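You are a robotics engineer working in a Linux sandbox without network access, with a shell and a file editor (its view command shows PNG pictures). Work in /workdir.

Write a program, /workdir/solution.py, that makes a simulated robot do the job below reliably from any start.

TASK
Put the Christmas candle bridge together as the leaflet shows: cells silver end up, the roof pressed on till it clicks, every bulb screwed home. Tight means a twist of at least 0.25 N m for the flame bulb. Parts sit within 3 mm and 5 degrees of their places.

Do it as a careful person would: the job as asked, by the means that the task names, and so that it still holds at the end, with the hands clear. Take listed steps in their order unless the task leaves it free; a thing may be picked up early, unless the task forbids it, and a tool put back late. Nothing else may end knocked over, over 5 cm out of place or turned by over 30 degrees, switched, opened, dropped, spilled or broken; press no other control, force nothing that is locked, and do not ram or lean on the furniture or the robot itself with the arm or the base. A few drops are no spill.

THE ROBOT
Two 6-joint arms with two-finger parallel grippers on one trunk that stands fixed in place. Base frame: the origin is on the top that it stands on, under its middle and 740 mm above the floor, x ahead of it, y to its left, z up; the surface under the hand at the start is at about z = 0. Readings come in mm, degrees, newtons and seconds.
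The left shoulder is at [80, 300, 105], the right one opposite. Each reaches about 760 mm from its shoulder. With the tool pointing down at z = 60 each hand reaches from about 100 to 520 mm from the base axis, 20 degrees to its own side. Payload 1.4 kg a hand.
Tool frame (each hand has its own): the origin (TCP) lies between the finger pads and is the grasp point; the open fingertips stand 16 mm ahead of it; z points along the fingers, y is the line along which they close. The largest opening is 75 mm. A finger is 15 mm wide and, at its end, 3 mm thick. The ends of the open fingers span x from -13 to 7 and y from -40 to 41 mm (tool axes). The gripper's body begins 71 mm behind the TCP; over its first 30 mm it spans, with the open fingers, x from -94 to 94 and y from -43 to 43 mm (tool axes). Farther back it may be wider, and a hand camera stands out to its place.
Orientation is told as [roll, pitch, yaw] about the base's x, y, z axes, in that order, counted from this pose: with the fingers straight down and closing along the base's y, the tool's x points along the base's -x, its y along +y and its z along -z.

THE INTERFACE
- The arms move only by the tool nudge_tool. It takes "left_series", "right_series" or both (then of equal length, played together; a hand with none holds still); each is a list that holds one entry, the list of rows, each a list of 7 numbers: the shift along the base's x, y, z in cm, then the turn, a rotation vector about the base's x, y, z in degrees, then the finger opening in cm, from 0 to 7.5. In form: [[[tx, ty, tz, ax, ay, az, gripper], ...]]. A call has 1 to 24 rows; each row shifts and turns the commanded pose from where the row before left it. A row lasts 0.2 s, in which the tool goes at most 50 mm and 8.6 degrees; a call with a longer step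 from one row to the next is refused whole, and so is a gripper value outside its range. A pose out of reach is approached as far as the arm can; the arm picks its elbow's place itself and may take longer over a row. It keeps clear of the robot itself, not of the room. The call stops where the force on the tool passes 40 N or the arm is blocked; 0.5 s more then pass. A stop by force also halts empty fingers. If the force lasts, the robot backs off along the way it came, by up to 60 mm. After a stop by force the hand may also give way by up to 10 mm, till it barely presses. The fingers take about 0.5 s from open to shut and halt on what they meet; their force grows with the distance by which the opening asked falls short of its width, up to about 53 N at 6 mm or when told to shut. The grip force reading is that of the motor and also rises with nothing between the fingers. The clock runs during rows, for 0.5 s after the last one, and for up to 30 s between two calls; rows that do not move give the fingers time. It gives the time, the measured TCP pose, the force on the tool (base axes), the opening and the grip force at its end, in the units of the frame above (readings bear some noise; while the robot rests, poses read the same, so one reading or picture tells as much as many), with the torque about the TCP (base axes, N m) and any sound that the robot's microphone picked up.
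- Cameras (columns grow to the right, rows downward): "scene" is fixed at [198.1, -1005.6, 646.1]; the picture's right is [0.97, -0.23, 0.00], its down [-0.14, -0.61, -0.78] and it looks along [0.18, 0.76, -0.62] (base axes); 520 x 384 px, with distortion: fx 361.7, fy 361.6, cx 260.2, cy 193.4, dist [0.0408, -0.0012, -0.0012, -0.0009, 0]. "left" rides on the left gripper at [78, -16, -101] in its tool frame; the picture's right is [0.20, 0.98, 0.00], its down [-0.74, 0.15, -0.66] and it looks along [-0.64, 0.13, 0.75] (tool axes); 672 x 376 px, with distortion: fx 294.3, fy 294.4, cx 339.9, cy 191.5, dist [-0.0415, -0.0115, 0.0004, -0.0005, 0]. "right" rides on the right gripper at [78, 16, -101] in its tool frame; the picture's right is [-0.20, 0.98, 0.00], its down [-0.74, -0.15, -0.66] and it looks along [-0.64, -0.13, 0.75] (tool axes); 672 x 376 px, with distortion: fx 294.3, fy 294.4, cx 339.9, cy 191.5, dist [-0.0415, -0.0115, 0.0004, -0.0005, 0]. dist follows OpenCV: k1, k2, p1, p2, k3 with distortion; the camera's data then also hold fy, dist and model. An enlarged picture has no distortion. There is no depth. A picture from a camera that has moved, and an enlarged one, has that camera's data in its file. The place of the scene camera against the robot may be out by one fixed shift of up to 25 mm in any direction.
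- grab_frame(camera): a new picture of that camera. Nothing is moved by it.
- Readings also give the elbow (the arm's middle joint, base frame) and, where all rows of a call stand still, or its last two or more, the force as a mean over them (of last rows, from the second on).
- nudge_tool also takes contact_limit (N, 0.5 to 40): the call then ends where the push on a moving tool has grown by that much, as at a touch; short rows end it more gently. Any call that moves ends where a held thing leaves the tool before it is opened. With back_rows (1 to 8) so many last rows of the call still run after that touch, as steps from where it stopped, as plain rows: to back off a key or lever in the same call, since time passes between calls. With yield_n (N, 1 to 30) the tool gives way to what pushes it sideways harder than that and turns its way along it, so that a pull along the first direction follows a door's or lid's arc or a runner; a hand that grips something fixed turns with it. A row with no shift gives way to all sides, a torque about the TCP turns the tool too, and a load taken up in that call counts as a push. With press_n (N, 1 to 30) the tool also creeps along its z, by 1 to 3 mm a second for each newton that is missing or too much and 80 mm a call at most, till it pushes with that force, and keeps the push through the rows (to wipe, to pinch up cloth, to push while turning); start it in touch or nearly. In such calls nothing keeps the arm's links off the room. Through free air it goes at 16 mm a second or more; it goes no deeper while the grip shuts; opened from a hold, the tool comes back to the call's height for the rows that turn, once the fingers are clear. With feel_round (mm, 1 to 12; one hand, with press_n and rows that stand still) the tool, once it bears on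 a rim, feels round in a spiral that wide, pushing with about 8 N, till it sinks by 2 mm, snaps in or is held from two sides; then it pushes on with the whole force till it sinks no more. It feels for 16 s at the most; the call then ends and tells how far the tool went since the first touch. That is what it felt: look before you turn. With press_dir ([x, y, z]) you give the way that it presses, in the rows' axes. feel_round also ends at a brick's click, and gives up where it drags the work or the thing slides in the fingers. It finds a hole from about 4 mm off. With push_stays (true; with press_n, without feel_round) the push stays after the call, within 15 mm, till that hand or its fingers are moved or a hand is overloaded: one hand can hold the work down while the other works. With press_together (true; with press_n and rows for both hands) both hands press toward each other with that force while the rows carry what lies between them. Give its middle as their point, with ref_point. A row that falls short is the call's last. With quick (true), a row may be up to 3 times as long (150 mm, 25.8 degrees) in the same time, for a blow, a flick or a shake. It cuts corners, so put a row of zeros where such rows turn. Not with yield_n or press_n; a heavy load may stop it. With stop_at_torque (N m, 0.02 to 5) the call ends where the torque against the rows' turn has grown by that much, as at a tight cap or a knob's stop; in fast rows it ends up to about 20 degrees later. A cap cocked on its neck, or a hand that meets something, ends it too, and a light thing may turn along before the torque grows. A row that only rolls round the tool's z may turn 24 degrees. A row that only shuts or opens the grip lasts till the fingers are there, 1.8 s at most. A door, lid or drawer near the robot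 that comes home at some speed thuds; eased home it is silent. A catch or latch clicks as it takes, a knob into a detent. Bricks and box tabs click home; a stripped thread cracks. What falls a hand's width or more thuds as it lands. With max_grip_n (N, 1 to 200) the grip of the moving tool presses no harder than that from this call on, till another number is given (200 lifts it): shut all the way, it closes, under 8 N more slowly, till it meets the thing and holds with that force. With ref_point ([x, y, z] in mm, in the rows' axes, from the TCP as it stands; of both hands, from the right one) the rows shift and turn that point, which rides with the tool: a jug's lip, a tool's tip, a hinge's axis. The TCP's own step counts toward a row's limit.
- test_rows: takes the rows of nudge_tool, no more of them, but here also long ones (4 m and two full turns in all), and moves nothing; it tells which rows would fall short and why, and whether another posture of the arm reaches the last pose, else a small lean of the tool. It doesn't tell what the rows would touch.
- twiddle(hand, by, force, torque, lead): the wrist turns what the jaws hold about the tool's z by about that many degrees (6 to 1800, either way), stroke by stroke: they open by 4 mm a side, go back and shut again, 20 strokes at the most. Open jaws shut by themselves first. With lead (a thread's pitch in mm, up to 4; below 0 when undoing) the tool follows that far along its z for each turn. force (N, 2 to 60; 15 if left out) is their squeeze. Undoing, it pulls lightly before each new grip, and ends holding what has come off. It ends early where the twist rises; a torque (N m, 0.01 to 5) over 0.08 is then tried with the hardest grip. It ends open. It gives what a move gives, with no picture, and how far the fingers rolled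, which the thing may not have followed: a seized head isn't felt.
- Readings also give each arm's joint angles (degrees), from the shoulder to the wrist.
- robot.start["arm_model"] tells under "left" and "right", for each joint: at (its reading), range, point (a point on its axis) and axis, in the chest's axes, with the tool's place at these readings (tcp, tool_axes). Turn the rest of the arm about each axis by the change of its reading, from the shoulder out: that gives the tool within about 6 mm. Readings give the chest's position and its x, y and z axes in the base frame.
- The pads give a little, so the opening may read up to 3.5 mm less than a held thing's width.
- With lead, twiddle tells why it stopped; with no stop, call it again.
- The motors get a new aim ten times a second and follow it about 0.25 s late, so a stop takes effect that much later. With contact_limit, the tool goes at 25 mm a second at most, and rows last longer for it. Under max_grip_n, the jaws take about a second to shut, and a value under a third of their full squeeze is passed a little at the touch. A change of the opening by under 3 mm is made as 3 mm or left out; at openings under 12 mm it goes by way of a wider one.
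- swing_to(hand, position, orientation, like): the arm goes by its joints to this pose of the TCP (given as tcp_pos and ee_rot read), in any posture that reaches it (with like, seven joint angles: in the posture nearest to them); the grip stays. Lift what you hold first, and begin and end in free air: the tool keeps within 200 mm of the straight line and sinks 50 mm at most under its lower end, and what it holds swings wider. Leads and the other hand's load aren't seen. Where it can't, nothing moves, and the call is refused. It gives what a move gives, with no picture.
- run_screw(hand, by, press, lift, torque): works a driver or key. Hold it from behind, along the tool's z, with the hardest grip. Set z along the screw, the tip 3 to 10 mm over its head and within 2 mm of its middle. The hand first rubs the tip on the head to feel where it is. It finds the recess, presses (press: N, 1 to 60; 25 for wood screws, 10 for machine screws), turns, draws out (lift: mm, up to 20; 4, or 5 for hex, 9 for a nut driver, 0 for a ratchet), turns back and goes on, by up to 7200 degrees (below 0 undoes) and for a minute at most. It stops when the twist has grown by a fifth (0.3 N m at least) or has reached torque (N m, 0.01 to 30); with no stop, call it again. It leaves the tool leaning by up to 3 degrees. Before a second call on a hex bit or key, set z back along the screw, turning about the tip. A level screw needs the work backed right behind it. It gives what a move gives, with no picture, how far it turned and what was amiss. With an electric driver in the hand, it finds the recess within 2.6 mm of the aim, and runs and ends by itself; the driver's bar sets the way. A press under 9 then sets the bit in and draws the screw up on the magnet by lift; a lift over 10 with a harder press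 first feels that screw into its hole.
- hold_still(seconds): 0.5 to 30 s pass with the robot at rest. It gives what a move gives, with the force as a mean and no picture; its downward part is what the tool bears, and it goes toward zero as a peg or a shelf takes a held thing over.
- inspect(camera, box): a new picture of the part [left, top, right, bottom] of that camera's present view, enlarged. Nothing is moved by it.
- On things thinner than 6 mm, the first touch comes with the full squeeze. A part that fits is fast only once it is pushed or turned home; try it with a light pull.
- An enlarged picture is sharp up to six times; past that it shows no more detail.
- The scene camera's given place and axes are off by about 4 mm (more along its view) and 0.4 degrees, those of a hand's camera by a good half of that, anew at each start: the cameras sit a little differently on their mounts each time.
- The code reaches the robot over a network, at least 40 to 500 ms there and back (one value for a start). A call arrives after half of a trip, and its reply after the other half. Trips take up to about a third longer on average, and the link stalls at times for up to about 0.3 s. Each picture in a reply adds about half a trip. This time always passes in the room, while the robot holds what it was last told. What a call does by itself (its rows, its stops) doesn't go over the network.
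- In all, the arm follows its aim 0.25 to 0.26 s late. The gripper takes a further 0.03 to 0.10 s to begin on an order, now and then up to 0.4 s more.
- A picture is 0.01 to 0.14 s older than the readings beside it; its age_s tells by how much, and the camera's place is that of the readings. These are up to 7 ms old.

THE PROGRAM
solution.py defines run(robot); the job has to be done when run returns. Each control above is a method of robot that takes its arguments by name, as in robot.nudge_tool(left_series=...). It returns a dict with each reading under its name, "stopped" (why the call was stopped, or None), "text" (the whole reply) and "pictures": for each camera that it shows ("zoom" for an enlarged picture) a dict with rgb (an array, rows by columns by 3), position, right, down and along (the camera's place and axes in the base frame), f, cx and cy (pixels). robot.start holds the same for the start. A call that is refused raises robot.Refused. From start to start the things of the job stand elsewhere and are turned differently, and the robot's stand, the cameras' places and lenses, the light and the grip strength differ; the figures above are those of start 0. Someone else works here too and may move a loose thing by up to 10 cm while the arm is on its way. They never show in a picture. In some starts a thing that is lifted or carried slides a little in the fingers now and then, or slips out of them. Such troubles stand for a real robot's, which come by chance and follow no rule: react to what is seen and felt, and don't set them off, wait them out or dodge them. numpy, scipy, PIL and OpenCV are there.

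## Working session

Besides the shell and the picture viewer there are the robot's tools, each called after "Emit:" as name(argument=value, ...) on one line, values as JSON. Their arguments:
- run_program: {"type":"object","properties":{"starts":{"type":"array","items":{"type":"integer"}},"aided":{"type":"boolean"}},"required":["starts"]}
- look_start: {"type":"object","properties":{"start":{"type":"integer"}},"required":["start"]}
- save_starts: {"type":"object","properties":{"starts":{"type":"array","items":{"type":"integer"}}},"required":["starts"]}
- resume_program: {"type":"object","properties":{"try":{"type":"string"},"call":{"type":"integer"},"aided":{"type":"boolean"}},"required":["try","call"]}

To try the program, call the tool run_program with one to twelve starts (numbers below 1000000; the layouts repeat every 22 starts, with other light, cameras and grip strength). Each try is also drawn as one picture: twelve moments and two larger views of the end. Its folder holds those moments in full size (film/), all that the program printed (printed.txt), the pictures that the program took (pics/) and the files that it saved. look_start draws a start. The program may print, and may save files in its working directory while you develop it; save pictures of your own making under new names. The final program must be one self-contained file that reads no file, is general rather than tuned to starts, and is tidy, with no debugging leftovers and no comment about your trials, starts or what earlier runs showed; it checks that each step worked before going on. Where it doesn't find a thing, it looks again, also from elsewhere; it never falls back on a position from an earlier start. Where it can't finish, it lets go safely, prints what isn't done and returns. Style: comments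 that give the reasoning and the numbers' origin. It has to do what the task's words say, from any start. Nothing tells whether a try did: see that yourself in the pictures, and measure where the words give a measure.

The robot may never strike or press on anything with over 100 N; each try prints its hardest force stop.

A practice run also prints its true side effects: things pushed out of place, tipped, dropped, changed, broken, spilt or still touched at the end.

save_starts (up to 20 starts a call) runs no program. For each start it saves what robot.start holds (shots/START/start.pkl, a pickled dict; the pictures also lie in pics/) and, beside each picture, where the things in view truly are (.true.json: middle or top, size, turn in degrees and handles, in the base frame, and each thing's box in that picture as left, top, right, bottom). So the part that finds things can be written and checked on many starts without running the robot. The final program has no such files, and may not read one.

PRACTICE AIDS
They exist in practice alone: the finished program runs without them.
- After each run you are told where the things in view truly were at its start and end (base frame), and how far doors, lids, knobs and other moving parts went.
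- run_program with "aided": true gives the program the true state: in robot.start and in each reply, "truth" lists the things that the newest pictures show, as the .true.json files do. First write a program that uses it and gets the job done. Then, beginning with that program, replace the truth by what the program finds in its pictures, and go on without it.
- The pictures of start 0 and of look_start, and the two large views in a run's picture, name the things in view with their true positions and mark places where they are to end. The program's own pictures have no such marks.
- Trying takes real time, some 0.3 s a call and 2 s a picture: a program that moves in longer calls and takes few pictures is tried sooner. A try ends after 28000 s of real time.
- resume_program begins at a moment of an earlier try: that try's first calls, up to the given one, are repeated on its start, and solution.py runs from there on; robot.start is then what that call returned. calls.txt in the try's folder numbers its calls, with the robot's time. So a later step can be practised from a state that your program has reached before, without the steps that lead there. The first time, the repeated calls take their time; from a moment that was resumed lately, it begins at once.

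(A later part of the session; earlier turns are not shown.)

```bash
cd /workdir; cat src/h_crew.py src/j_hand.py
```

```text
# ---------------------------------------------------------------- moving about and looking round

def clarity(rays):
    """How well a thing shows at the end of each ray, up to 1: near, and at a slant, since from above a cell is just a dot."""
    distance = np.linalg.norm(rays, axis=-1)
    slant = np.linalg.norm(rays[..., :2], axis=-1) / distance
    return (distance < 680) * np.minimum((380 / distance) ** 2, 1) * np.clip(slant / 0.55, 0.4, 1)


class Crew(Scene):
    """Both arms at the table: one works while the other keeps out of the way."""
    CRUISE = 75.0  # between two jobs a hand stays above this height: a sleeve on a peg reaches to 74 mm

    def __init__(self, robot):
        super().__init__(robot)
        self.rng, self.album, self.parked = np.random.default_rng(0), [], set()
        self.grid = self.wants = None
        self.perches = {hand: self.lookouts(hand) for hand in self.hands}

    def room(self, hand, without=(), floor=0.0, now=False):
        """The obstacles for one arm, with the other arm where it is parked, or where it is `now`."""
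        fixed = [rod(58, (-12, 0, 0), (-12, 0, 115)), rod(30, (22, 0, 60), (-175, 0, 600))]  # the mast between the arms
        for arm in self.hands:
            foot = arm.base[:3, 3] * (1, 1, 0)
            fixed += [rod(72, foot, foot + 134 * EZ), slab(foot - (52, 128, 0), foot + (52, 128, 56))]
            if arm is not hand and (now or arm.parking is not None):
                fixed += arm.prisms(arm.q if now else arm.parking)
        behind = [slab((TABLE[1, 0], -1500, 0), (900, 1500, 1500))]
        if self.leaflet is None:
            behind.append(slab((120, -690, 0), (900, 250, 300)))  # wherever behind the bridge it may stand
        fixed += [(self.site @ T, half, r) for T, half, r in behind]
        for thing in self.things + [self.leaflet] * bool(self.leaflet):
            if thing not in without and not thing.holder:
                fixed += [(self.where(thing) @ T, half, r) for T, half, r in thing.kind.prisms]
        return Room(hand, fixed, floor)

    def go(self, hand, q, floor=CRUISE, still=3, speed=45.0):
        """Bring an arm to the posture q by a free way."""
        if hand.leeway(q) < 0:
            raise Trouble("out of reach")
        balls = hand.balls(None if hand.load else max(hand.opening, hand.reading("finger_gap")))
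        way = find_route(self.room(hand, floor=floor, now=True), hand.q, q, balls, self.rng)
        if way is None and floor > 0:
            way = find_route(self.room(hand, now=True), hand.q, q, balls, self.rng)
        if way is None:
            raise Trouble("no free way")
        self.parked.discard(hand)
        stop = hand.follow(np.array(way[1:]), speed, still)
        if stop:
            raise Trouble(f"the {hand.hand} arm was stopped on its way: {stop}")

    def find_parking(self, hand):
        """A raised posture that is turned outward as far as there is room, with the elbow over the arm's own foot."""
        Q = np.radians([(turn, back, 80 - back, 80, 90, 0) for back in (0, -15, -30) for turn in (-75, -95, -55, -115, -35, -135)])
        hand.parking = Q[np.argmax(np.minimum(self.room(hand).clearance(Q, hand.balls(75)), 22))]

    def park(self, hand):
        if hand not in self.parked:
            self.go(hand, hand.parking, still=0)
            self.parked.add(hand)

    def use(self, hand):
        for other in self.hands:
            if other is not hand:
                self.park(other)

    def look(self, hand):
        """Take a picture and learn from it. Returns the things seen."""
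        data = self.robot.grab_frame(camera=hand.hand)["pictures"][hand.hand]
        pic = self.picture(hand, data)
        seen = self.study(hand, pic)
        if self.leaflet is None:
            self.album.append((hand, [h.q for h in self.hands], hand.reading("finger_gap"), data))
        else:
            self.tick_off(pic)
        return seen

    def look_from(self, hand, q, floor):
        """Look from the posture q; where the arm does not get there, what it sees instead will do."""
        self.use(hand)
        with contextlib.suppress(Trouble):
            self.go(hand, q, floor)
        self.look(hand)

    def look_at(self, hand, X):
        q = self.best_view(hand, X[None], np.ones(1), 130)[0]
        if q is not None:
            self.look_from(hand, q, 110)

    def enlarged(self, hand, X, size):
        """A picture of what lies within `size` mm of the points X."""
        whole = hand.lens()
        uv = whole.project(np.atleast_2d(X))
        half = np.ptp(uv, axis=0) / 2 + size * whole.scale(np.atleast_2d(X)[0])
        half = np.clip(max(half[0] / whole.w, half[1] / whole.h), 0.09, 0.41) * np.array([whole.w, whole.h])
        middle = np.clip((uv.min(0) + uv.max(0)) / 2, half + 1, (whole.w, whole.h) - half - 1)
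        box = [int(a) for a in (*(middle - half), *(middle + half))]
        return self.picture(hand, self.robot.inspect(camera=hand.hand, box=box)["pictures"]["zoom"])

    def measure_fingers(self, hand):
        """Find the fingertips in the first pictures: the camera sits some 2 mm differently on its mount each time."""
        views = []
        for *_, data in [entry for entry in self.album if entry[0] is hand]:
            pic = Picture(data, self.gains[hand.hand])
            pic.T = pose()
            pic.covered[int(pic.c[1] + 0.34 * pic.f):] = 1  # farther back the fingers' shape is only roughly modelled
            views.append((pic, []))
        fit = fit_edges(views, fingers(hand.reading("finger_gap")), hand.tcp, spread(2, 0.15), (12, 8, 5, 3, 2))
        if fit.share > 0.5:
            hand.tcp = fit.T

    def table_points(self):
        """Points spread over the part of the table that an arm can reach."""
        grid = np.stack(np.meshgrid(*(np.arange(lo + 15, hi, 30.0) for lo, hi in TABLE.T), [10.0]), -1).reshape(-1, 3)
        X = apply(self.site, grid)
        keep = np.min([np.linalg.norm(X - hand.foot, axis=1) for hand in self.hands], 0) < 760
        if self.leaflet:
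            keep &= LEAFLET.pieces[0].distance(apply(inv(self.leaflet.T), X)) > 0
        return X[keep]

    def lookouts(self, hand):
        """Postures, but for the first joint, in which the camera looks down from 270 to 480 mm; few of all postures do."""
        Q = np.radians(self.rng.uniform((0, -45, 45, 35, 40, -112), (0, 40, 130, 84, 140, 112), (25000, 6)))
        eye = hand.forward(Q) @ hand.camera
        return Q[(eye[:, 2, 2] < -0.72) & (eye[:, 2, 3] > 270) & (eye[:, 2, 3] < 480)]

    def best_view(self, hand, X, wants, floor, with_bridge=False):
        """The posture that shows most of the wanted points X at little travel: it, its worth, and how well each point shows."""
        Q = self.rng.choice(self.perches[hand], 900)
        Q[:, 0] = np.radians(self.rng.uniform(-115, 85, len(Q)))
        eye, lens = hand.eye(Q), hand.lens()
        keep = (eye @ hand.tcp)[:, 2, 3] > floor + 35

        def showing(eyes, points):
            C = apply(inv(eyes), points)
            return lens.shows(lens.pixels(C), 25) * clarity(points - eyes[:, None, :3, 3])

        if with_bridge:
            keep &= (showing(eye, apply(self.bridge.T, STEPS)) > 0).sum(1) >= 4
        Q, shown = Q[keep][:300], showing(eye[keep][:300], X)
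        worth = shown @ wants / (1 + length(Q - hand.q) / 1500) * (length(Q - hand.q) > 60)
        room, order = self.room(hand, floor=floor), np.argsort(-worth)
        for some in (order[i:i + 30] for i in range(0, len(order), 30)):
            for k in some[room.clearance(Q[some], hand.balls()) > 25]:
                return Q[k], worth[k], shown[k]
        return None, 0.0, None

    def tick_off(self, pic):
        """Lower the wish to look again at the points of the table that this picture shows bare or explained."""
        uv = pic.project(self.grid)
        ok = pic.shows(uv, 10)
        u, v = np.round(uv[ok]).astype(int).T
        odd = pic.grown(pic.grown(~(pic.shades["table"] | self.explained(pic)), -1), 10)
        self.wants[ok] *= 1 - clarity(self.grid[ok] - pic.T[:3, 3]) * np.where(odd[v, u], 0.15, 0.9)

    def all_found(self):
        return all(len(self.loose(kind)) + sum(t.kind is kind for t in self.placed()) >= kind.count for kind in PARTS)

    def search(self, near=None, least=0, most=40):
        """Look over the table from ever new places, first round the point `near`, until no part is missing."""
        if near is not None:
            self.wants = 0.02 + (np.linalg.norm((self.grid - near)[:, :2], axis=1) < 130)
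        for k in range(most):
            if k >= least and self.all_found():
                break
            # A thing that was seen only once or twice counts for as much as a hand's breadth of unseen table.
            unsure = [apply(t.T, t.kind.centre) for t in self.things if t.sightings < 3]
            X, wants = np.vstack([self.grid, *unsure]), np.r_[self.wants, np.full(len(unsure), 12 * self.wants.max())]
            views = {hand: self.best_view(hand, X, wants, 130) for hand in self.hands}
            hand = max(views, key=lambda h: views[h][1] * (0.5 if h in self.parked else 1))
            q, _, shown = views[hand]
            if q is not None:
                self.look_from(hand, q, 110)
                self.wants *= 1 - 0.3 * shown[:len(self.grid)]

    def rise(self):
        """Lift both hands blindly. They start at the top of what they reach with the fingers down, so they also lean outward."""
        for hand in self.hands:
            T, outward = hand.aim, rot(EZ * hand.sign * hand.q[0])
            hand.send([turned(shifted(T, 12 * k * EZ), outward @ EY * -3.2 * k * DEG, T[:3, 3] + 12 * k * EZ) for k in range(1, 11)], 0)

    def spot_bridge(self):
        """Look from high up until the bridge is found. These postures are drawn back and turned inward, so nothing is near."""
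        for hand in self.hands[::-1]:
            home = hand.q
            for turn in (22, 45, 0):
                hand.follow(np.radians([[max(turn, hand.q[0] / DEG * (turn == 0)), -15, 92, 84, 62, 90]]), still=3)
                data = self.robot.grab_frame(camera=hand.hand)["pictures"][hand.hand]
                self.gains[hand.hand] = balance(data)
                pic = self.picture(hand, data)
                T, score = find_bridge(pic)
                if score > 0.33:
                    self.bridge = self.add(BRIDGE, T)
                    if self.track(hand, pic, self.bridge, T):
                        self.site = self.bridge.T
                        return
                    self.forget(self.bridge)
            hand.follow(home[None], still=0)
        raise Trouble("the bridge is nowhere to be seen")

    def survey(self):
        """Calibrate both arms on the bridge, then find everything else."""
        self.rise()
        self.spot_bridge()
        for hand in self.hands:
            self.find_parking(hand)
        X = self.table_points()
        # The leaflet stands behind the bridge; its front edge has to be seen before anything goes lower.
        wants = 1.0 + 3 * (np.abs(apply(inv(self.site), X)[:, 0] - 100) < 70)
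        for hand in self.hands[::-1]:
            self.use(hand)
            for k in range(7):
                q, _, shown = self.best_view(hand, X, wants, 215, with_bridge=k < 5)
                if q is not None:
                    self.look_from(hand, q, 190)
                    wants *= 1 - 0.6 * shown
                if k == 1:
                    self.measure_fingers(hand)
                    hand.set_opening(0, rows=1)  # shut fingers hide less
            self.site = self.bridge.T
        self.review()
        self.search()

    def review(self):
        """Go through the first pictures again, now that it is known where they were taken from."""
        now = {hand: hand.q for hand in self.hands}

        def pictures():
            for hand, postures, opening, data in self.album:
                for arm, q in zip(self.hands, postures):
                    self.belief.arrive(arm, q)
                yield hand, self.picture(hand, data, opening)

        self.find_leaflet(pic for _, pic in pictures())
        self.grid = self.table_points()
        self.wants = np.ones(len(self.grid))
        for hand, pic in pictures():
            self.study(hand, pic)
            self.tick_off(pic)
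        for hand, q in now.items():
            self.belief.arrive(hand, q)


# ---------------------------------------------------------------- taking a part and putting it down

def in_axes(cov, R):
    """The covariance of a pose, told in axes in which its present axes are R."""
    B = np.kron(np.eye(2), R)
    return B @ cov @ B.T


def sliding(thing, shift, turn):
    """The covariance of a held part's pose after it has slid and turned between the pads by about so much."""
    arm = -thing.grip[:3, :3] @ thing.hold.point
    turns = np.array([EX * 0.3, EY, EZ * 0.3]) * turn * DEG
    if thing.kind is not ROOF:
        turns = turns - np.outer(turns @ thing.grip[:3, 2], thing.grip[:3, 2])
    steps = np.vstack([np.c_[np.diag([shift, 0.4 * shift, shift]), np.zeros((3, 3))], np.c_[cross(turns, arm), turns]])
    return steps.T @ steps + spread(0.01, 0.01)


class Handler(Planner):
    """Takes parts, watches them in the hand, and lets them go."""
    SHORT = 7.0  # a long move dips by some millimetres before it ends, so it stops this far above anything that it could catch on

    def straight(self, hand, *goals):
        """Move the tool along straight lines through these poses."""
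        Q = np.vstack([hand.line(a, b) for a, b in zip((hand.tool(), *goals), goals)])
        if hand.leeway(Q).min() < min(hand.leeway(hand.q), 0):
            raise Trouble("the way is out of reach")
        self.parked.discard(hand)
        stop = hand.follow(Q, 30)
        if stop:
            raise Trouble(f"the {hand.hand} hand was stopped: {stop}")

    def lift(self, hand, height=RISE):
        """Go straight up by this much, or as far as the joints allow."""
        Q = hand.line(hand.tool(), shifted(hand.tool(), height * EZ), 3)
        Q = Q[np.cumprod(hand.leeway(Q) > min(hand.leeway(hand.q), 0.7 * DEG)) > 0]
        if len(Q):
            hand.follow(Q, 30)

    def close_up(self, hand, thing):
        return self.enlarged(hand, apply(self.where(thing), thing.kind.centre), thing.kind.radius + 6)

    def peer(self, hand, thing):
        """Look closely at a loose thing. True if it is there."""
        return bool(self.track(hand, self.close_up(hand, thing), thing))

    def holds(self, hand, hold):
        """Whether the fingers stand as far apart as on a part; the pads give by up to 3.5 mm."""
        return -5 < hand.reading("finger_gap") - hold.width < 3

    def without_bridge(self, pic):
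        """The picture with the edges of the bridge and its parts struck out, lest a held part's edges be fitted to them."""
        view = copy.copy(pic)
        view.covered = pic.covered.copy()
        radius = max(2, round(0.6 * pic.scale(pic.T[:3, 3] + 150 * pic.T[:3, 2])))
        for thing in [self.bridge, *self.placed()]:
            for u, v in edge_points(pic, thing.kind.on_bridge, self.where(thing), self.others(pic, thing), radius)[1]:
                cv2.circle(view.covered, (round(u), round(v)), radius, 1, -1)
        return view

    def watch(self, hand, pic):
        """Fit the part in the hand; it is taken to have slid only if the picture bears that out clearly. True if it was found."""
        thing, tool, pic = hand.load, hand.tool(), self.without_bridge(pic)
        best = None
        # The two edges of a rim are easily taken for each other, so the fit is also begun again from tipped poses.
        for shift, turn, tip, enough in ((0.15, 0.4, 0, 1), (2.5, 6, 0, 1), (6, 16, 0, 0.8), (2.5, 6, 4, 0.9), (2.5, 6, -4, 0.9)):
            if best is None or best[0].share < enough:
                S = in_axes(thing.grip_doubt + sliding(thing, shift, turn), tool[:3, :3])
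                if tip:
                    near = apply(best[0].T, thing.kind.centre) + tool[:3, 0] * thing.hold.width / 2
                    fit = self.fit(pic, thing, S, turned(best[0].T, tool[:3, 1] * tip * DEG, near), widest=5)
                else:
                    fit = self.fit(pic, thing, S)
                if best is None or fit.share > best[0].share + 0.08 and fit.hits > best[0].hits + 5:
                    best = fit, S
        fit, S = best
        if fit.hits < 12 or fit.share < 0.55:
            return False
        thing.grip = inv(tool) @ fit.T
        thing.grip_doubt = in_axes(np.linalg.inv(np.linalg.inv(S) + fit.info), tool[:3, :3].T)
        return True

    def check_load(self, hand):
        if hand.reading("finger_gap") < 3:
            raise Trouble(f"the {hand.load.kind.name} has left the fingers")

    def take(self, hand, thing, hold, part, tool):
        """Pick a thing up; `part` and `tool` are the poses, in its axes, that it and the tool have once the fingers are shut."""
        self.use(hand)
        skew = angle(part[:3, 2] * np.sign(part[2, 2]), EZ) if thing.kind is not ROOF else abs(yaw_of(part))
        hand.opening = min(hold.width + 12 + 25 * skew, 75)
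        before = thing.T
        self.go(hand, hand.solve(shifted(before @ tool, RISE * EZ)))
        seen = thing in self.look(hand)
        if thing not in self.things or not (self.peer(hand, thing) or seen) or norm(gap(before, thing.T)[:3]) > 8:
            raise Trouble(f"the {thing.kind.name} is not where it was")
        above, near, around = (shifted(thing.T @ tool, z * EZ) for z in (RISE, self.SHORT, 1))
        if not self.room(hand, [thing]).clearance(hand.line(above, around), hand.balls()).min() > -0.3:
            raise Trouble(f"the way down to the {thing.kind.name} is not free")
        self.straight(hand, above, near)
        self.peer(hand, thing)
        hand.settle(thing.T @ tool, 1.2)
        hand.set_opening(0, hold.force)
        if not self.holds(hand, hold):
            self.belief.loosen(thing, 0.02 * first_doubt(thing.kind, thing.T))
            raise Trouble(f"the fingers did not close on the {thing.kind.name}")
        grip = inv(hand.tool()) @ thing.T @ part
        # The pads bring the part to their middle and turn it until it lies along them.
        point = apply(grip, hold.point)
        if hold.liked is not None:
            line = grip[:3, :3] @ (inv(part) @ tool)[:3, 1] if thing.kind is ROOF else EY - grip[:3, 2] * grip[1, 2]
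            grip = turned(grip, rotvec(turn_between(unit(line), EY)), point)
        self.belief.remove(thing)
        thing.holder, thing.hold, thing.grip, hand.load = hand, hold, shifted(grip, -point[1] * EY), thing
        thing.grip_doubt = sliding(thing, 1.0, 3)
        self.lift(hand)
        self.check_load(hand)
        if not self.watch(hand, self.close_up(hand, thing)):
            raise Trouble(f"the {thing.kind.name} does not sit in the fingers as it should")

    def set_free(self, thing, T, shift, turn):
        """The thing is loose again, at about T."""
        if thing.holder:
            thing.holder.load = None
        thing.T, thing.holder, thing.place, thing.misses = T, None, None, 0
        self.belief.add(thing, spread(shift, (turn, turn, turn if thing.kind is ROOF else 0.01), T[:3, :3]))

    def lay(self, hand, tool):
        """Put the part down on the table, where the tool has about this pose."""
        thing = hand.load
        self.go(hand, hand.solve(shifted(tool, RISE * EZ)))
        self.check_load(hand)
        self.look(hand)
        margin = self.SHORT if self.watch(hand, self.close_up(hand, thing)) else 20
        balls = thing.kind.balls_at(tool @ thing.grip)
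        if self.room(hand).distances(balls[None, :, :3], balls[:, 3]).min() < 5:
            raise Trouble("the spot is no longer free")
        balls = hand_balls(hand.sign, thing.hold.width)
        low = min(lowest(thing.kind, tool @ thing.grip), (apply(tool, balls[:, :3])[:, 2] - balls[:, 3]).min())
        self.straight(hand, shifted(tool, (margin - low) * EZ))
        hand.press(3, int(margin))
        hand.set_opening(min(hand.reading("finger_gap") + 11, 75))
        self.set_free(thing, self.where(thing), 2.5, 4)
        self.lift(hand)
        self.look(hand)

    def put_aside(self, hand):
        """Put the part down on any free spot: in one of its rests if the hand can do that, else tilted as it is."""
        thing = hand.load
        T = self.where(thing)
        for drop in (0, 0, 5, 10, 20):
            poses = self.free_poses(thing.kind, [rest for rest, _ in thing.kind.rests] + [shifted(T, -lowest(thing.kind, T) * EZ)])
            tilted = np.min([np.abs(poses[:, 2, 2] - rest[2, 2]) for rest, _ in thing.kind.rests], 0) > 1e-6
            far = np.linalg.norm(poses[:, :3, 3] - T[:3, 3], axis=1) / 300
            cost, tools = self.laying(hand, thing.hold, (shifted(poses, drop * EZ), far + 8 * tilted), inv(thing.grip)[None])
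            if cost.min() < np.inf:
                return self.lay(hand, tools[np.unravel_index(cost.argmin(), cost.shape)])
        raise Trouble(f"there is no spot for the {thing.kind.name}")
```

```bash
cd /workdir; cat src/k_fit.py src/l_job.py src/z_run.txt
```

```text
# ---------------------------------------------------------------- fitting a part to the bridge

class Fitter(Handler):
    """Parts have 0.7 mm of play and a move scatters by half of that, so each is lined up by sight and set down softly."""
    HOVER = 3.5
    TIGHT = 0.4  # N m: the 0.25 asked for, and what the reading may be off by

    def __init__(self, robot):
        super().__init__(robot)
        self.parts = {}  # for each goal, the thing that has been left on or in its seat

    def offset(self, hand, goal):
        """The held part's pose in the axes of its place."""
        return inv(self.bridge.T @ goal.place) @ self.where(hand.load)

    def engaged(self, hand, goal):
        """Whether the held part is some way onto or into its seat."""
        x, y, z = self.offset(hand, goal)[:3, 3]
        return math.hypot(x, y) < 5 and z < goal.depth - 2.8

    def jolt(self):
        """The bridge stands loose, so a touch may have moved it a little."""
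        self.belief.loosen(self.bridge, spread((0.7, 0.7, 0), (0, 0, 0.2)))

    def view(self, hand, X, size):
        """An enlarged picture round the points X, fitted to the bridge, so that the arm's errors drop out of what it shows."""
        for again in (False, True):
            pic = self.enlarged(hand, X, size)
            H, S = self.belief.seen_from(hand, self.bridge)
            fit = self.fit(pic, self.bridge, S)
            if fit.hits >= 10 and fit.share >= 0.55:
                self.belief.absorb(H, S, gap(self.bridge.T, fit.T), fit.info)
                pic.T = hand.eye()
                break
            if fit.total < 60:  # too little of it shows to tell
                break
            if not again:
                self.belief.loosen(self.bridge, spread((4, 4, 0), (0, 0, 1)))
                if self.bridge not in self.look(hand):
                    raise Trouble("the bridge is not where it was")
        return pic

    def sight(self, hand, goal):
        """Measure the held part and its seat in one picture. True if the part was found."""
        thing = hand.load
        self.check_load(hand)
        X = [apply(self.bridge.T @ goal.place, goal.depth * EZ), apply(self.where(thing), thing.kind.centre)]
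        return self.watch(hand, self.view(hand, X, thing.kind.radius + 2))

    def approach(self, hand, goal):
        """Bring the part over its seat; if it has slid in the fingers on the way, the hand takes another posture."""
        thing = hand.load
        for _ in range(3):
            grip = thing.grip
            cost, tools = self.fitting(hand, thing.hold, goal, inv(grip)[None])
            if not cost.min() < 40:
                break
            self.go(hand, hand.solve(shifted(tools[0, cost[0].argmin()], goal.rise * EZ)))
            self.check_load(hand)
            bridge = self.bridge.T
            self.look(hand)
            if not self.sight(hand, goal):
                break
            slid, pushed = gap(grip, thing.grip), gap(bridge, self.bridge.T)
            if norm(slid[:3]) < 3 and norm(slid[3:]) < 4 * DEG and norm(pushed[:3]) < 8:
                return
        raise Trouble(f"the {thing.kind.name} cannot be fitted as it is held")

    def line_up(self, hand, goal, bias):
        """Bring the part just above its seat: upright, and so that the shoulder's turn lands it within half a millimetre.

        It is taken to be `bias` away from where it looks to be. Returns its pose."""
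        for k in range(9):
            T = shifted(self.where(hand.load), bias)
            mouth = self.bridge.T @ goal.place @ pose(goal.depth * EZ)
            period = math.pi if goal.kind is ROOF else 1e-6
            mouth = mouth @ pose(R=rot(EZ * period * round(yaw_of(inv(mouth) @ T) / period)))
            height = T[2, 3] - mouth[2, 3]
            landing, hover = gap(hand.swing(T, -height)[1], mouth), hand.swing(mouth, self.HOVER)[1]
            upright = norm(landing[3:]) < (1.8 + 0.3 * k) * DEG
            if k == 8 or upright and norm(landing[:2]) < 0.45 + 0.05 * k and 0.5 < height < 2 * self.HOVER:
                return T
            if not upright or norm(gap(T, hover)[:3]) > 10:
                self.straight(hand, hand.swing(mouth, self.SHORT + 1)[1] @ inv(T) @ hand.tool())
            else:
                hand.shift(T[:3, 3], gap(T, hover)[:3])
            self.sight(hand, goal)

    def lower(self, hand, goal, T):
        """Swing the part down from its pose T until it is 4 mm past the seat's mouth, or the hand feels it stand on something.

        Returns how far down it was told to go."""
        free, told = hand.reading("ft_force")[2], 0.0
        for drop in (T[2, 3] - apply(self.bridge.T @ goal.place, goal.depth * EZ)[2] + 2.5, 2.5, 2.5):
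            hand.turn_joints(hand.swing(T, -drop)[0])
            told += drop
            if self.offset(hand, goal)[2, 3] < goal.depth - 4 or hand.reading("ft_force")[2] > max(free, 0) + 4:
                break
        self.jolt()
        self.sight(hand, goal)
        return told

    def push(self, hand, goal, force):
        left = self.offset(hand, goal)[2, 3]
        hand.press(force, int(np.clip(3.5 * left / force + 4, 4, 24)))
        self.jolt()
        self.sight(hand, goal)

    def thread(self, hand, goal):
        """Bring the held part to its seat, and onto or into it. If it lands on the rim, it is tried again a little to one side."""
        thing = hand.load
        self.approach(hand, goal)
        # The picture tells least about how far away things are, so the tries differ mostly in that.
        for away, aside in ((0, 0), (0, 0), (0.7, 0), (-0.7, 0), (0, 0.6), (0, -0.6), (1.4, 0), (-1.4, 0)):
            ray = unit((self.where(thing)[:3, 3] - hand.eye()[:3, 3]) * (1, 1, 0))
            told = self.lower(hand, goal, self.line_up(hand, goal, away * ray + aside * cross(EZ, ray)))
            if self.engaged(hand, goal) and goal.depth < 10:
                return
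            if self.engaged(hand, goal):
                self.push(hand, goal, 8)
                if self.offset(hand, goal)[2, 3] < goal.depth - 7:
                    return
                self.lift(hand, 14)
            else:
                hand.turn_joints(hand.swing(self.where(thing), told + 2)[0])  # friction takes 2 mm at the turn
            self.sight(hand, goal)
        raise Trouble(f"the {thing.kind.name} does not go in")

    def push_home(self, hand, goal):
        """Push ever harder, up to what the firmest push fit takes, until the part is down or, for the roof, has clicked."""
        hardest = 0
        for force in (8, 14) + (20, 25, 30) * (goal.kind in (CELL, ROOF)):
            if "snap" in hand.heard if goal.kind is ROOF else self.offset(hand, goal)[2, 3] < 1.8:
                break
            if force > 10:
                hand.set_opening(0, 2.2 * force)
            self.push(hand, goal, force)
            hardest = force
        if hardest > 10:
            hand.press(2)  # or the hand would sink as it opens

    def examine(self, hand, goal, heights):
        """Look for a part on or in the seat, near these heights over its place. Returns its pose in the place's axes, or None."""
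        kind, seat = goal.kind, self.bridge.T @ goal.place
        pic = self.view(hand, apply(seat, kind.centre + np.outer([min(heights), max(heights)], EZ)), kind.radius + 14)
        things, self.things = self.things, [t for t in self.things if t is not self.parts[goal]]
        found, best = None, 0.55
        for height in heights:
            trial = Thing(kind, self.bridge.T @ goal.place @ pose(height * EZ))
            fit = self.fit(pic, trial, spread((0.7, 0.7, 2.5), (3, 3, 1)), pieces=kind.on_bridge)
            plain = fit.hits >= 40 and fit.share > 0.8
            if fit.share > best and (plain or fit.hits >= 20 and self.colours(pic, trial, fit.T)[0] > 0.5):
                found, best = inv(self.bridge.T @ goal.place) @ fit.T, fit.share + 0.1
        self.things = things
        return found

    def let_go(self, hand, goal):
        """Leave the part at its seat, and see how it sits there: in its place, a bulb ready to be turned, or still loose.

        Before it is given up as gone, it is sought all along the seat and from other sides."""
        thing, height = hand.load, np.clip(self.offset(hand, goal)[2, 3], 0, goal.depth)
        self.parts[goal], thing.place, thing.holder, hand.load = thing, shifted(goal.place, height * EZ), None, None
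        heights, found = [height] if goal.kind is BULB or height < 3 else [0, height], None
        hand.set_opening(min(thing.hold.width + 8, 75))
        self.lift(hand)
        for k in range(4):
            with contextlib.suppress(Trouble):
                if k > 1:
                    self.look_at(hand, apply(self.where(thing), goal.kind.centre))
                found = self.examine(hand, goal, np.arange(0, goal.depth + 3, 4.5) if k else heights)
            if found is not None:
                break
        if found is None:
            self.forget(self.parts.pop(goal))
        elif found[2, 3] < (6.5 if goal.kind is BULB else 2.6) and angle(found[:3, 2], EZ) < (10 if goal.kind is BULB else 5) * DEG:
            thing.place = shifted(goal.place, found[2, 3] * EZ * (goal.kind is BULB))
        else:
            self.set_free(thing, self.bridge.T @ goal.place @ found, 1.5, 2)

    def seated(self, goal):
        return goal in self.parts and self.parts[goal].place is not None

    def screw(self, goal):
        """Turn a bulb that stands in its socket until it is tight.

        The torque is limited by the grip: the pads slip on the glass at about 0.017 N m for each newton."""
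        bulb, rise = self.parts[goal], 22.0
        hand, row, column, stroke = self.strokes(bulb, rise)

        def around(turn=0.0):
            T = self.where(bulb)
            return turned(SCREWING.tools(T)[row, column], -EZ * turn, T[:3, 3])

        def gauge():
            self.jolt()
            found = self.examine(hand, goal, [(inv(goal.place) @ bulb.place)[2, 3]])
            if found is not None:
                bulb.place = shifted(goal.place, found[2, 3] * EZ)
            return (inv(goal.place) @ bulb.place)[2, 3]

        self.use(hand)
        hand.opening = 42
        self.go(hand, hand.solve(shifted(around(), rise * EZ)))
        self.look(hand)
        height = gauge()
        self.straight(hand, around())
        force, running, turned_by = SCREWING.force, [0.05], 0.0
        while turned_by < 5 * 2 * math.pi:
            parts = 1 if height > 1.5 else math.ceil(stroke / (50 * DEG))  # near home it is felt more often
            hand.settle(around(), 1.4)
            hand.set_opening(0, force)
            if not self.holds(hand, SCREWING):
                raise Trouble("the fingers did not close on the bulb")
            axis, torques = apply(hand.tool() @ inv(SCREWING.grips[row]), 0 * EZ), []
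            hand.lean_on(6)  # this makes the thread take, and holds the loose bridge down against the twist
            # The joints' friction is in the reading too; the free turns tell how much of it.
            while len(torques) < parts and sum(t > 0.15 for t in torques) < 2 and max(torques, default=0) <= self.TIGHT:
                torques.append(hand.twist(axis, -stroke / parts) - np.median(running))
            running += [t + np.median(running) for t in torques if t < 0.15]
            turn = stroke * len(torques) / parts
            turned_by += turn
            hand.lean_on(-6)
            hand.set_opening(SCREWING.width + 10)
            height = gauge()
            if max(torques) > self.TIGHT:
                if height > 1.8:
                    raise Trouble("the bulb jams before it is home")
                hand.set_opening(42, rows=1)
                self.lift(hand)
                return
            force += 9 * (sum(t > 0.15 for t in torques) > 1)
            self.straight(hand, *(around(turn * s) for s in np.linspace(1, 0, 16)[1:]))
        raise Trouble("the bulb does not come tight")


# ---------------------------------------------------------------- the job

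class Job(Fitter):
    """Works through the goals. Whatever goes wrong, it frees its hands, looks at how things stand, and goes on from there."""

    def __init__(self, robot):
        super().__init__(robot)
        self.done, self.wanted, self.dead_ends = [], None, 0

    def plan(self, goal):
        """What to take next and how: a part for this goal, or else one that lies on or close beside such a part."""
        if not self.loose(goal.kind):
            self.wants = np.ones(len(self.grid))
            self.search(most=25)
        things = [t for t in self.loose(goal.kind) if t is self.parts.get(goal)] or self.loose(goal.kind)
        free = [t for t in things if not self.blockers(t)]
        if free:
            taking, stations = self.choose(free, goal)
            if taking[0] < np.inf:
                return taking[1:], stations

        def apart(other):
            return min(norm(apply(other.T, other.kind.centre) - apply(t.T, t.kind.centre)) for t in things)

        beside = sorted((t for kind in PARTS for t in self.loose(kind) if things and 0 < apart(t) < 80), key=apart)
        for other in [b for t in things for b in self.blockers(t)] + beside:
            if not self.blockers(other):
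                taking, stations = self.choose([other], [g for g in GOALS if g.kind is other.kind][-1], at_once=False)
                if taking[0] < np.inf:
                    return taking[1:], stations
        self.dead_ends += 1
        raise Trouble(f"no {goal.kind.name} can be reached")

    def fetch(self, goal):
        """Take a part so that it can be fitted, by way of the table if need be. Returns the hand that holds it."""
        for _ in range(8):
            (hand, thing, hold, part, tool), stations = self.plan(goal)
            self.wanted = thing
            self.take(hand, thing, hold, part, tool)
            self.parts.pop(goal, None)
            grips = inv(thing.grip)[None]
            at_once = self.fitting(hand, hold, goal, grips)[0].min() if thing.kind is goal.kind else np.inf
            if self.engaged(hand, goal) or stations is None and at_once < 10:
                return hand
            cost, tools = self.laying(hand, hold, stations or self.way_stations(goal), grips)
            if at_once < cost.min(initial=40):
                return hand
            if cost.min(initial=np.inf) < np.inf:
                self.lay(hand, tools[np.unravel_index(cost.argmin(), cost.shape)])
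            else:
                self.put_aside(hand)
        raise Trouble(f"no good hold on a {goal.kind.name}")

    def attempt(self, goal):
        if not self.seated(goal):
            hand = self.fetch(goal)
            hand.heard = ""
            if not self.engaged(hand, goal):
                self.thread(hand, goal)
            if goal.kind is not BULB:
                self.push_home(hand, goal)
            self.let_go(hand, goal)
            if not self.seated(goal):
                raise Trouble("it does not sit in its place")
        if goal.kind is BULB:
            self.wanted = self.parts[goal]
            self.screw(goal)

    def free(self, hand, goal):
        """Bring a hand up out of the work, and put down what it holds. A part that has left it may have fallen into its seat."""
        thing, opening = hand.load, hand.reading("finger_gap")
        if thing is None:
            if hand.opening == 0 and opening > 3:
                hand.set_opening(min(opening + 11, 75))
            self.lift(hand, RISE * (hand.tool()[2, 3] < 200))
            return
        x, y, z = self.offset(hand, goal)[:3, 3]
        at_seat = thing.kind is goal.kind and math.hypot(x, y) < 15
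        if opening > 3:
            self.lift(hand, max(goal.rise - z, 10) if at_seat else RISE)
            self.put_aside(hand)
        elif at_seat:
            self.let_go(hand, goal)
        else:
            hand.load = None
            self.forget(thing)

    def recover(self, goal):
        """After a trouble. A part that has thwarted three tries is perhaps not what or where it seems, and is sought anew."""
        thing, self.wanted = self.wanted, None
        if thing:
            thing.failures += 1
        for hand in [h for h in self.hands if h not in self.parked]:
            spot = hand.tool()[:3, 3]
            self.free(hand, goal)
            if thing and thing.failures >= 3 and thing.place is None and thing not in self.parts.values():
                self.forget(thing)
            self.search(spot, least=1, most=6)

    def achieve(self, goal):
        troubled, self.dead_ends = False, 0
        for _ in range(12):
            if self.dead_ends > 2:
                break
            try:
                if troubled:
                    self.recover(goal)
                self.attempt(goal)
                return True
            except (Trouble, self.robot.Refused) as why:
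                print(f"{goal.name}: {why}")
                troubled = True
        return False

    def work(self):
        self.survey()
        for goal in GOALS:
            if not self.achieve(goal):
                break
            self.done.append(goal)

    def leave(self):
        """Put down whatever is held, and take the hands away."""
        for hand in self.hands:
            for _ in range(3):
                with contextlib.suppress(Trouble, self.robot.Refused):
                    if len(self.done) < len(GOALS) and self.grid is not None and hand not in self.parked:
                        self.free(hand, GOALS[len(self.done)])
                    if hand.parking is not None:
                        self.park(hand)
                    break


def run(robot):
    job = Job(robot)
    try:
        job.work()
    except (Trouble, robot.Refused) as why:
        print(why)
    job.leave()
    left = [goal.name for goal in GOALS if goal not in job.done]
    print("Not done: " + ", ".join(left) if left else "The candle bridge is put together.")
```

```bash
cd /workdir; cat src/c_things.py src/d_belief.py; cat tmp/plan1.py tmp/main.py b.sh
```

```text
# ---------------------------------------------------------------- the things (sizes fitted to enlarged pictures, mm)

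class Kind:
    """A kind of thing, with its origin in the middle of its foot and z up its axis.

    pieces are what it shows, close what it shows when enlarged, prisms what it takes up, and shade its colour class.
    Each rest is a way that it can lie on the table: a pose, and the turn about the upright after which it looks the
    same again (0: it is round)."""

    def __init__(self, name, count, shade, pieces, prisms, rests, close=None):
        self.name, self.count, self.shade, self.pieces, self.prisms = name, count, shade, pieces, prisms
        self.rests, self.seats = rests, ()
        self.close = self.on_bridge = close or pieces
        self.body = [s for s in pieces if s.colour in (pieces[0].colour, "silver")]
        corners = np.vstack([s.corners for s in pieces])
        self.low, self.high = corners.min(0), corners.max(0)
        self.centre, self.radius = (self.low + self.high) / 2, norm(self.high - self.low) / 2
        rng, body = np.random.default_rng(0), pieces[0]
        self.face = np.prod(np.sort(np.ptp(body.corners, axis=0))[1:])
        a, b = body.corners[rng.integers(len(body.corners), size=(2, 48))]
        self.inside = body.centre + 0.85 * (a + rng.random((48, 1)) * (b - a) - body.centre)

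    def balls_at(self, T):
        """Balls that fill it out when it is carried at the pose T."""
        size = self.high - self.low
        r = size.min() / 2
        counts = np.ceil((size - 2 * r) / r - 0.1).astype(int) + 1
        X = np.stack(np.meshgrid(*map(np.linspace, self.low + r, self.high - r, counts)), -1).reshape(-1, 3)
        if self.rests[0][1] == 0 and size[0] > size[2]:
            X = ring(size[0] / 2 - r, r, 12)
        return np.c_[apply(T, X), np.full(len(X), r * 1.1)]


def lowest(kind, T):
    return min(apply(T, s.corners)[:, 2].min() for s in kind.pieces)


def lying(radius):
    return pose((0, 0, radius), rot(EY * math.pi / 2))


def holder(name, half, height, seats, more, prisms=()):
    lo, hi = (-half[0], -half[1], 0), (*half, height)
    kind = Kind(name, 1, "wood", [block(lo, hi, "wood", 1), *more], [slab(lo, hi), *prisms], [(pose(), math.pi)])
    kind.seats = seats
    return kind


# The bridge's axes: origin on the table under the middle post, x away from the cottage, y along the row.
STEPS = [np.array([0.0, 72.0 * k, 88.0 - 24.0 * abs(k)]) for k in range(-2, 3)]
POST, PLATE_TOP, EAVES, LIP = 66.0, 17.8, 45.4, 52.0
COTTAGE = np.array([-69.8, 0, 0])
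CELL_HOLES = [COTTAGE + (0, y, LIP) for y in (-16, 16)]

RED_PARTS = [block((-97, -189, 1.1), (29, 189, PLATE_TOP), "red", 1.5)] + [
    block((-23.3, y - 35.4, 14), (23.3, y + 35.4, z), "red", 1.5) for _, y, z in STEPS]
WHITE_PARTS = [block(COTTAGE + (-20.8, -33.9, PLATE_TOP), COTTAGE + (20.8, 33.9, EAVES), "white"),
               block(COTTAGE + (-17.4, -30.2, EAVES), COTTAGE + (17.4, 30.2, LIP), "white")]
BRIDGE = Kind("bridge", 1, "red",
              RED_PARTS + WHITE_PARTS + [lathe([(7, 0), (7, POST)], "dark", s) for s in STEPS]
              + [Rim(s + EZ * POST, 5.5, "dark") for s in STEPS] + [Rim(c, 7.6, "dark") for c in CELL_HOLES],
              [slab(s.corners.min(0), s.corners.max(0)) for s in RED_PARTS + WHITE_PARTS]
              + [rod(7, s, s + EZ * POST) for s in STEPS], [(pose(), 2 * math.pi)])

# From afar the sides of a cell's silver end only mirror their surroundings.
CELL_SHAFT, CELL_END = lathe([(6.9, 0), (6.9, 33.4)], "green"), [(6.9, 48.1), (6.4, 48.8)]
CELL = Kind("cell", 2, "cell", [CELL_SHAFT, lathe([(6.9, 33.4), (6.9, 47.6)]), lathe([(6.9, 47.6), *CELL_END], "silver")],
            [rod(7, (0, 0, 0), (0, 0, 50))], [(pose(), 0), (lying(7), 2 * math.pi)],
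            [CELL_SHAFT, lathe([(6.9, 33.4), *CELL_END], "silver")])
ROOF = Kind("roof", 1, "dark",
            [Solid([(x, y, z) for x, z in ((-21.2, 0), (21.2, 0), (-21.2, 24.3), (21.2, 24.3), (0, 40.7))
                    for y in (-34.2, 34.2)], "slate")],
            [slab((-21.2, -34.2, 0), (21.2, 34.2, 29)), slab((-13, -34.2, 0), (13, 34.2, 41))], [(pose(), math.pi)])
DISH_WALL, DISH_MOUTH = [(16, 0), (20.85, 1.9), (20.9, 12)], Rim((0, 0, 12), 19.04, "any")
DISH_RIMS = [Rim((0, 0, 12), 20.9, "yellow"), DISH_MOUTH, Rim((0, 0, 3), 7.78, "any", mouth=DISH_MOUTH)]
DISH = Kind("dish", 5, "warm", [lathe(DISH_WALL, "yellow")], [rod(21, (0, 0, 0), (0, 0, 12))], [(pose(), 0)],
            [lathe(DISH_WALL, "yellow"), *DISH_RIMS])
DISH.on_bridge = [lathe(DISH_WALL), *DISH_RIMS[:2]]  # there its wall mirrors the red
SLEEVE = Kind("sleeve", 5, "white",
              [lathe([(10.85, 0.4), (10.85, 61.6)], "white"), Rim((0, 0, 61.8), 7.7, "dark"), Rim((0, 0, 0.2), 7.7, "dark", -1)],
              [rod(11, (0, 0, 0), (0, 0, 62))], [(pose(), 0), (lying(11), math.pi)])
GLASS = lathe([(7.1, 9.6), (9.5, 13.8), (10.3, 20), (10.3, 27.7), (7.8, 37.6), (4.9, 45), (1.25, 54)], "yellow")
THREAD = [(2.8, 0.35), (4.26, 2), (4.26, 9.6)]
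BULB = Kind("bulb", 5, "warm", [GLASS, lathe(THREAD)],
            [rod(4.5, (0, 0, 0), (0, 0, 54)), rod(10.4, (0, 0, 10), (0, 0, 33)), rod(8.5, (0, 0, 33), (0, 0, 44))],
            [(lying(10.3), 2 * math.pi)], [GLASS, lathe(THREAD, "silver")])
BULB.on_bridge = BULB.pieces
PARTS = (CELL, ROOF, DISH, SLEEVE, BULB)

ROW = 47.8 * np.arange(-2, 3)
HOLDERS = (holder("bulb strip", (22, 119), 17.8, [(BULB, (0, y, 9)) for y in ROW], [Rim((0, y, 17.8), 4.9, "dark") for y in ROW]),
           holder("peg strip", (21.4, 119), 11.8, [(SLEEVE, (0, y, 12)) for y in ROW],
                  [lathe([(6.4, 11.8), (6.4, 33.1)], "wood", (0, y, 0)) for y in ROW], [rod(6.5, (0, y, 0), (0, y, 33.5)) for y in ROW]),
           holder("cell block", (19.9, 42), 22.1, [(CELL, (0, y, 5)) for y in (-21, 21)],
                  [Rim((0, y, 22.1), 7.7, "dark") for y in (-21, 21)]))

# The leaflet stands like a tent; its origin is in the middle of the front edge. Sizes include 8 mm to spare.
LEAFLET = Kind("leaflet", 1, "white", [Solid([(x, y, z) for x, z in ((-8, 0), (148, 273), (160, 273), (260, 0))
                                             for y in (-221, 221)])],
               [(pose((0, 0, 0), rot(EY * 30 * DEG)) @ T, half, r) for T, half, r in [slab((-7, -221, -10), (60, 221, 312))]]
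               + [slab((120, -221, 0), (260, 221, 200))], [(pose(), 2 * math.pi)])
TABLE = np.array([(-470, -690), (350, 690)])  # in the bridge's axes; a wall stands behind its far edge

# A finger's sections: z, the x of its two edges, and the y of its two faces counted from the pad.
FINGER = np.array([(16, 6.5, -5.6, -0.1, 2.9), (-10.1, 7, -27.3, 0.5, 6.8), (-53.9, 8, -55.3, 2.8, 24), (-70, 8.4, -72, 2, 24)])
LINK = Kind("stretch of an arm", 0, None, [lathe([(30, -42), (46, -15), (46, 15), (30, 42)])], [], [])
CARRIAGE = [block((-94, -46, -100), (16, 46, -66))]


def fingers(opening):
    pieces = []
    for side in (-1, 1):
        cuts = [[(x, side * (opening / 2 + y), z) for x in (near, far) for y in (inner, outer)]
                for z, near, far, inner, outer in FINGER]
        pieces += [Solid(cuts[0] + cuts[1], "dark"), Solid(cuts[1] + cuts[2] + cuts[3], "dark")]
    return pieces


# ---------------------------------------------------------------- what is known, and how well

class Arm(Chain):
    """An arm together with the errors of its readings, which are some millimetres and degrees.

    The errors are a pose of the foot, a pose of the camera on the wrist, and five terms for each joint: an offset,
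    an eccentric encoder (sine, cosine), sag under the links' weight, and a rest that only holds nearby."""
    WEIGHTS = np.array([12.0, 10.0, 4.5, 3.5, 7.0])  # newtons; rough values do, since the sag per N m is learned
    NEARBY, NEARBY_RANGE = 0.08 * DEG, 10 * DEG
    DOUBT = np.r_[[12, 12, 8], np.radians(np.r_[[1.5] * 3, [1, 1, 1, 3, 3, 3], [0.25] * 12, [0, .1, .1, .5, .5, .5]]),
                  [NEARBY] * 6, [4, 4, 4], np.radians([1.5] * 3)]

    def __init__(self, start, hand):
        super().__init__(start, hand)
        self.hand = hand
        self.base, self.slack = pose(self.foot), np.zeros((5, 6))
        self.camera = inv(read_pose(start, hand)) @ Picture(start["pictures"][hand]).given
        self.tcp = inv(self.camera)  # the point between the pads, as the camera sees it
        self.q = self.inverse(read_pose(start, hand))

    def terms(self, q):
        T, points, axes = self.frames(q)
        middles = np.concatenate([(points[..., 1:5, :] + points[..., 2:6, :]) / 2,
                                  points[..., 5:, :] + 70 * T[..., None, :3, 2]], -2)
        carried = np.triu(np.ones((6, 5)), -1) * self.WEIGHTS / 1000
        moments = carried @ middles - carried.sum(1)[:, None] * points
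        torque = moments[..., 0] * axes[..., 1] - moments[..., 1] * axes[..., 0]
        return np.stack([np.ones_like(q), np.sin(q), np.cos(q), torque, np.ones_like(q)], -2)

    def links(self, q):
        """For joint readings q: the camera's true pose, and the joints' true points and axes."""
        T, points, axes = self.frames(q + (self.terms(q) * self.slack).sum(-2))
        B = self.base @ pose(-self.foot)
        return B @ T @ self.camera, apply(B, points), axes @ B[:3, :3].T

    def eye(self, q=None):
        return self.links(self.q if q is None else q)[0]

    def tool(self, q=None):
        return self.eye(q) @ self.tcp

    def solve(self, T):
        """The joint readings at which the tool truly stands at T; NaN where it cannot."""
        true = self.inverse(pose(self.foot) @ inv(self.base) @ T @ inv(self.camera @ self.tcp), strict=True)
        q = true - self.slack[0]
        for _ in range(2):
            q = true - (self.terms(q) * self.slack).sum(-2)
        return q

    def leeway(self, q):
        """How far the nearest joint is from its limit; the elbow counts as stretched 12 degrees before it is."""
        low = np.maximum(self.limits[:, 0], np.radians([-180, -180, 26, -180, -180, -180]))
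        return np.nan_to_num(np.minimum(q - low, self.limits[:, 1] - q).min(-1), nan=-9.0)

    def effect(self, X):
        """How each error term moves a thing at X that rides with the camera."""
        eye, points, axes = self.links(self.q)

        def about(directions, origins):
            return np.vstack([cross(directions, X - origins).T, directions.T])

        joints = about(axes, points)
        return np.hstack([np.eye(6)[:, :3], about(np.eye(3), self.base[:3, 3]), *(joints * t for t in self.terms(self.q)),
                          np.vstack([eye[:3, :3], np.zeros((3, 3))]), about(eye[:3, :3].T, eye[:3, 3])])

    def amend(self, step):
        self.base = moved(self.base, step[:6])
        self.slack = self.slack + step[6:36].reshape(5, 6)
        self.camera = self.camera @ pose(step[36:39], rot(step[39:]))


class Thing:
    """Something on the table. `holder` is the arm that carries it, and `grip` its pose in that tool's axes."""

    def __init__(self, kind, T):
        self.kind, self.T = kind, T
        self.holder = self.grip = self.grip_doubt = self.hold = self.place = None
        self.sightings = self.misses = self.failures = 0

    def amend(self, step):
        self.T = moved(self.T, step)


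class Belief:
    """A Kalman filter over the arms' errors and the things' poses: every look at a thing also calibrates the arm."""

    def __init__(self):
        self.members, self.P = [], np.zeros((0, 0))

    def add(self, member, cov):
        n = len(self.P)
        self.P = np.pad(self.P, (0, len(cov)))
        self.P[n:, n:] = cov
        member.slot = np.arange(n, len(self.P))
        self.members.append(member)

    def remove(self, member):
        if member in self.members:
            self.members.remove(member)
            self.P = np.delete(np.delete(self.P, member.slot, 0), member.slot, 1)
            for other in self.members:
                other.slot = other.slot - len(member.slot) * (other.slot[0] > member.slot[0])

    def doubt(self, member):
        return self.P[np.ix_(member.slot, member.slot)]

    def loosen(self, member, cov):
        self.P[np.ix_(member.slot, member.slot)] += cov

    def arrive(self, arm, q):
        """The arm now reads q: what only held near its last posture fades."""
        if norm(q - arm.q) > 1e-6:
            keep = 0.97 * np.exp(-np.abs(q - arm.q) / arm.NEARBY_RANGE)
            nearby = arm.slot[30:36]
            self.P[nearby] *= keep[:, None]
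            self.P[:, nearby] *= keep
            self.P[nearby, nearby] += (1 - keep ** 2) * arm.NEARBY ** 2
            arm.slack[4] *= keep
            arm.q = q

    def seen_from(self, arm, thing):
        """How the thing's pose against the arm's camera hangs on the unknowns, and that pose's covariance."""
        H = np.zeros((6, len(self.P)))
        H[:, thing.slot] = np.eye(6)
        if arm:
            H[:, arm.slot] = -arm.effect(thing.T[:3, 3])
        return H, H @ self.P @ H.T

    def absorb(self, H, S, step, info):
        """Take in a fit that began with the covariance S, moved by `step` and brought the information `info`."""
        gain = np.linalg.solve(S, H @ self.P).T
        self.P -= gain @ (S - np.linalg.inv(np.linalg.inv(S) + info)) @ gain.T
        self.P = (self.P + self.P.T) / 2
        change = gain @ step
        for member in self.members:
            member.amend(change[member.slot])

    def pin(self, arm, thing, T, cov):
        """The thing is at T, within that covariance: in the room, or against the arm's hand if one is given."""
        H, S = self.seen_from(arm, thing)
        self.absorb(H, S, S @ np.linalg.solve(S + cov, gap(thing.T, T)), np.linalg.inv(cov))
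from rs import *
def lean_of(G): return round(math.degrees(math.atan2(-G[2,0],-G[2,2])))
for s in sys.argv[1:]:
    c=load_state(f'states/s{s}.pkl' if s.isdigit() else s,Dummy(0),Job); c.parts={}; c.dead_ends=0; t0=time.time(); out=[]
    for goal in GOALS:
        for leg in range(8):
            if not c.loose(goal.kind): out.append(goal.name+' none'); break
            try: (hand,t,hold,P,G),st=c.plan(goal)
            except Trouble: out.append(f'{goal.name} FAIL {[t.T[:3,3].round().tolist() for t in c.loose(goal.kind)]}'); break
            cost=c.effort(hand,(t.T@G)[None],RISE,hold.width+12,c.room(hand,[t]))[0]; G=inv(P)@G; t.holder=hand; t.grip=inv(G)
            f=c.fitting(hand,hold,goal,G[None])[0].min() if t.kind is goal.kind else np.inf; via=np.inf
            if st is not None:
                l,tools=c.laying(hand,hold,st,G[None]); via=l.min(initial=np.inf)
            t.holder=None; sk=round(angle(P[:3,2]*np.sign(P[2,2]),EZ)/DEG); e='E'*(hold.liked is None)+t.kind.name*(t.kind is not goal.kind)
            if f<=via:
                (cost+f>3) and out.append(f'{goal.name[0]+goal.name[-1]} {hand.hand[0]}{lean_of(G)} {cost:.0f}+{f:.0f}'+f' sk{sk}'*(sk>0)); t.place=goal.place; break
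            k=np.unravel_index(l.argmin(),l.shape); t.T=st[0][k[0]]; out.append(f'[{e}{hand.hand[0]}{lean_of(G)} {cost:.0f}'+f' sk{sk}'*(sk>0)+']')
    print(s,f'{time.time()-t0:.0f}s',' | '.join(out),flush=True)

RESUME=None
def run(robot):
    c=begin(robot,Job,RESUME)
    try:
        try:
            if c.grid is None: c.survey()
            for goal in GOALS[len(c.done):]:
                if not c.achieve(goal): break
                c.done.append(goal)
        except (Trouble, robot.Refused) as why: print(why)
        c.leave(); tell(c,'done',len(c.done),'t',max(h.reply['t'] for h in c.hands),'cpu',round(time.process_time()))
    except Exception: traceback.print_exc(); say(c,traceback.format_exc())
    c.robot.save()
#!/bin/bash
cd /workdir; ./build.sh src/[a-z]_*.py tmp/rec.py tmp/dbg.py tmp/hooks.py "$@"
```

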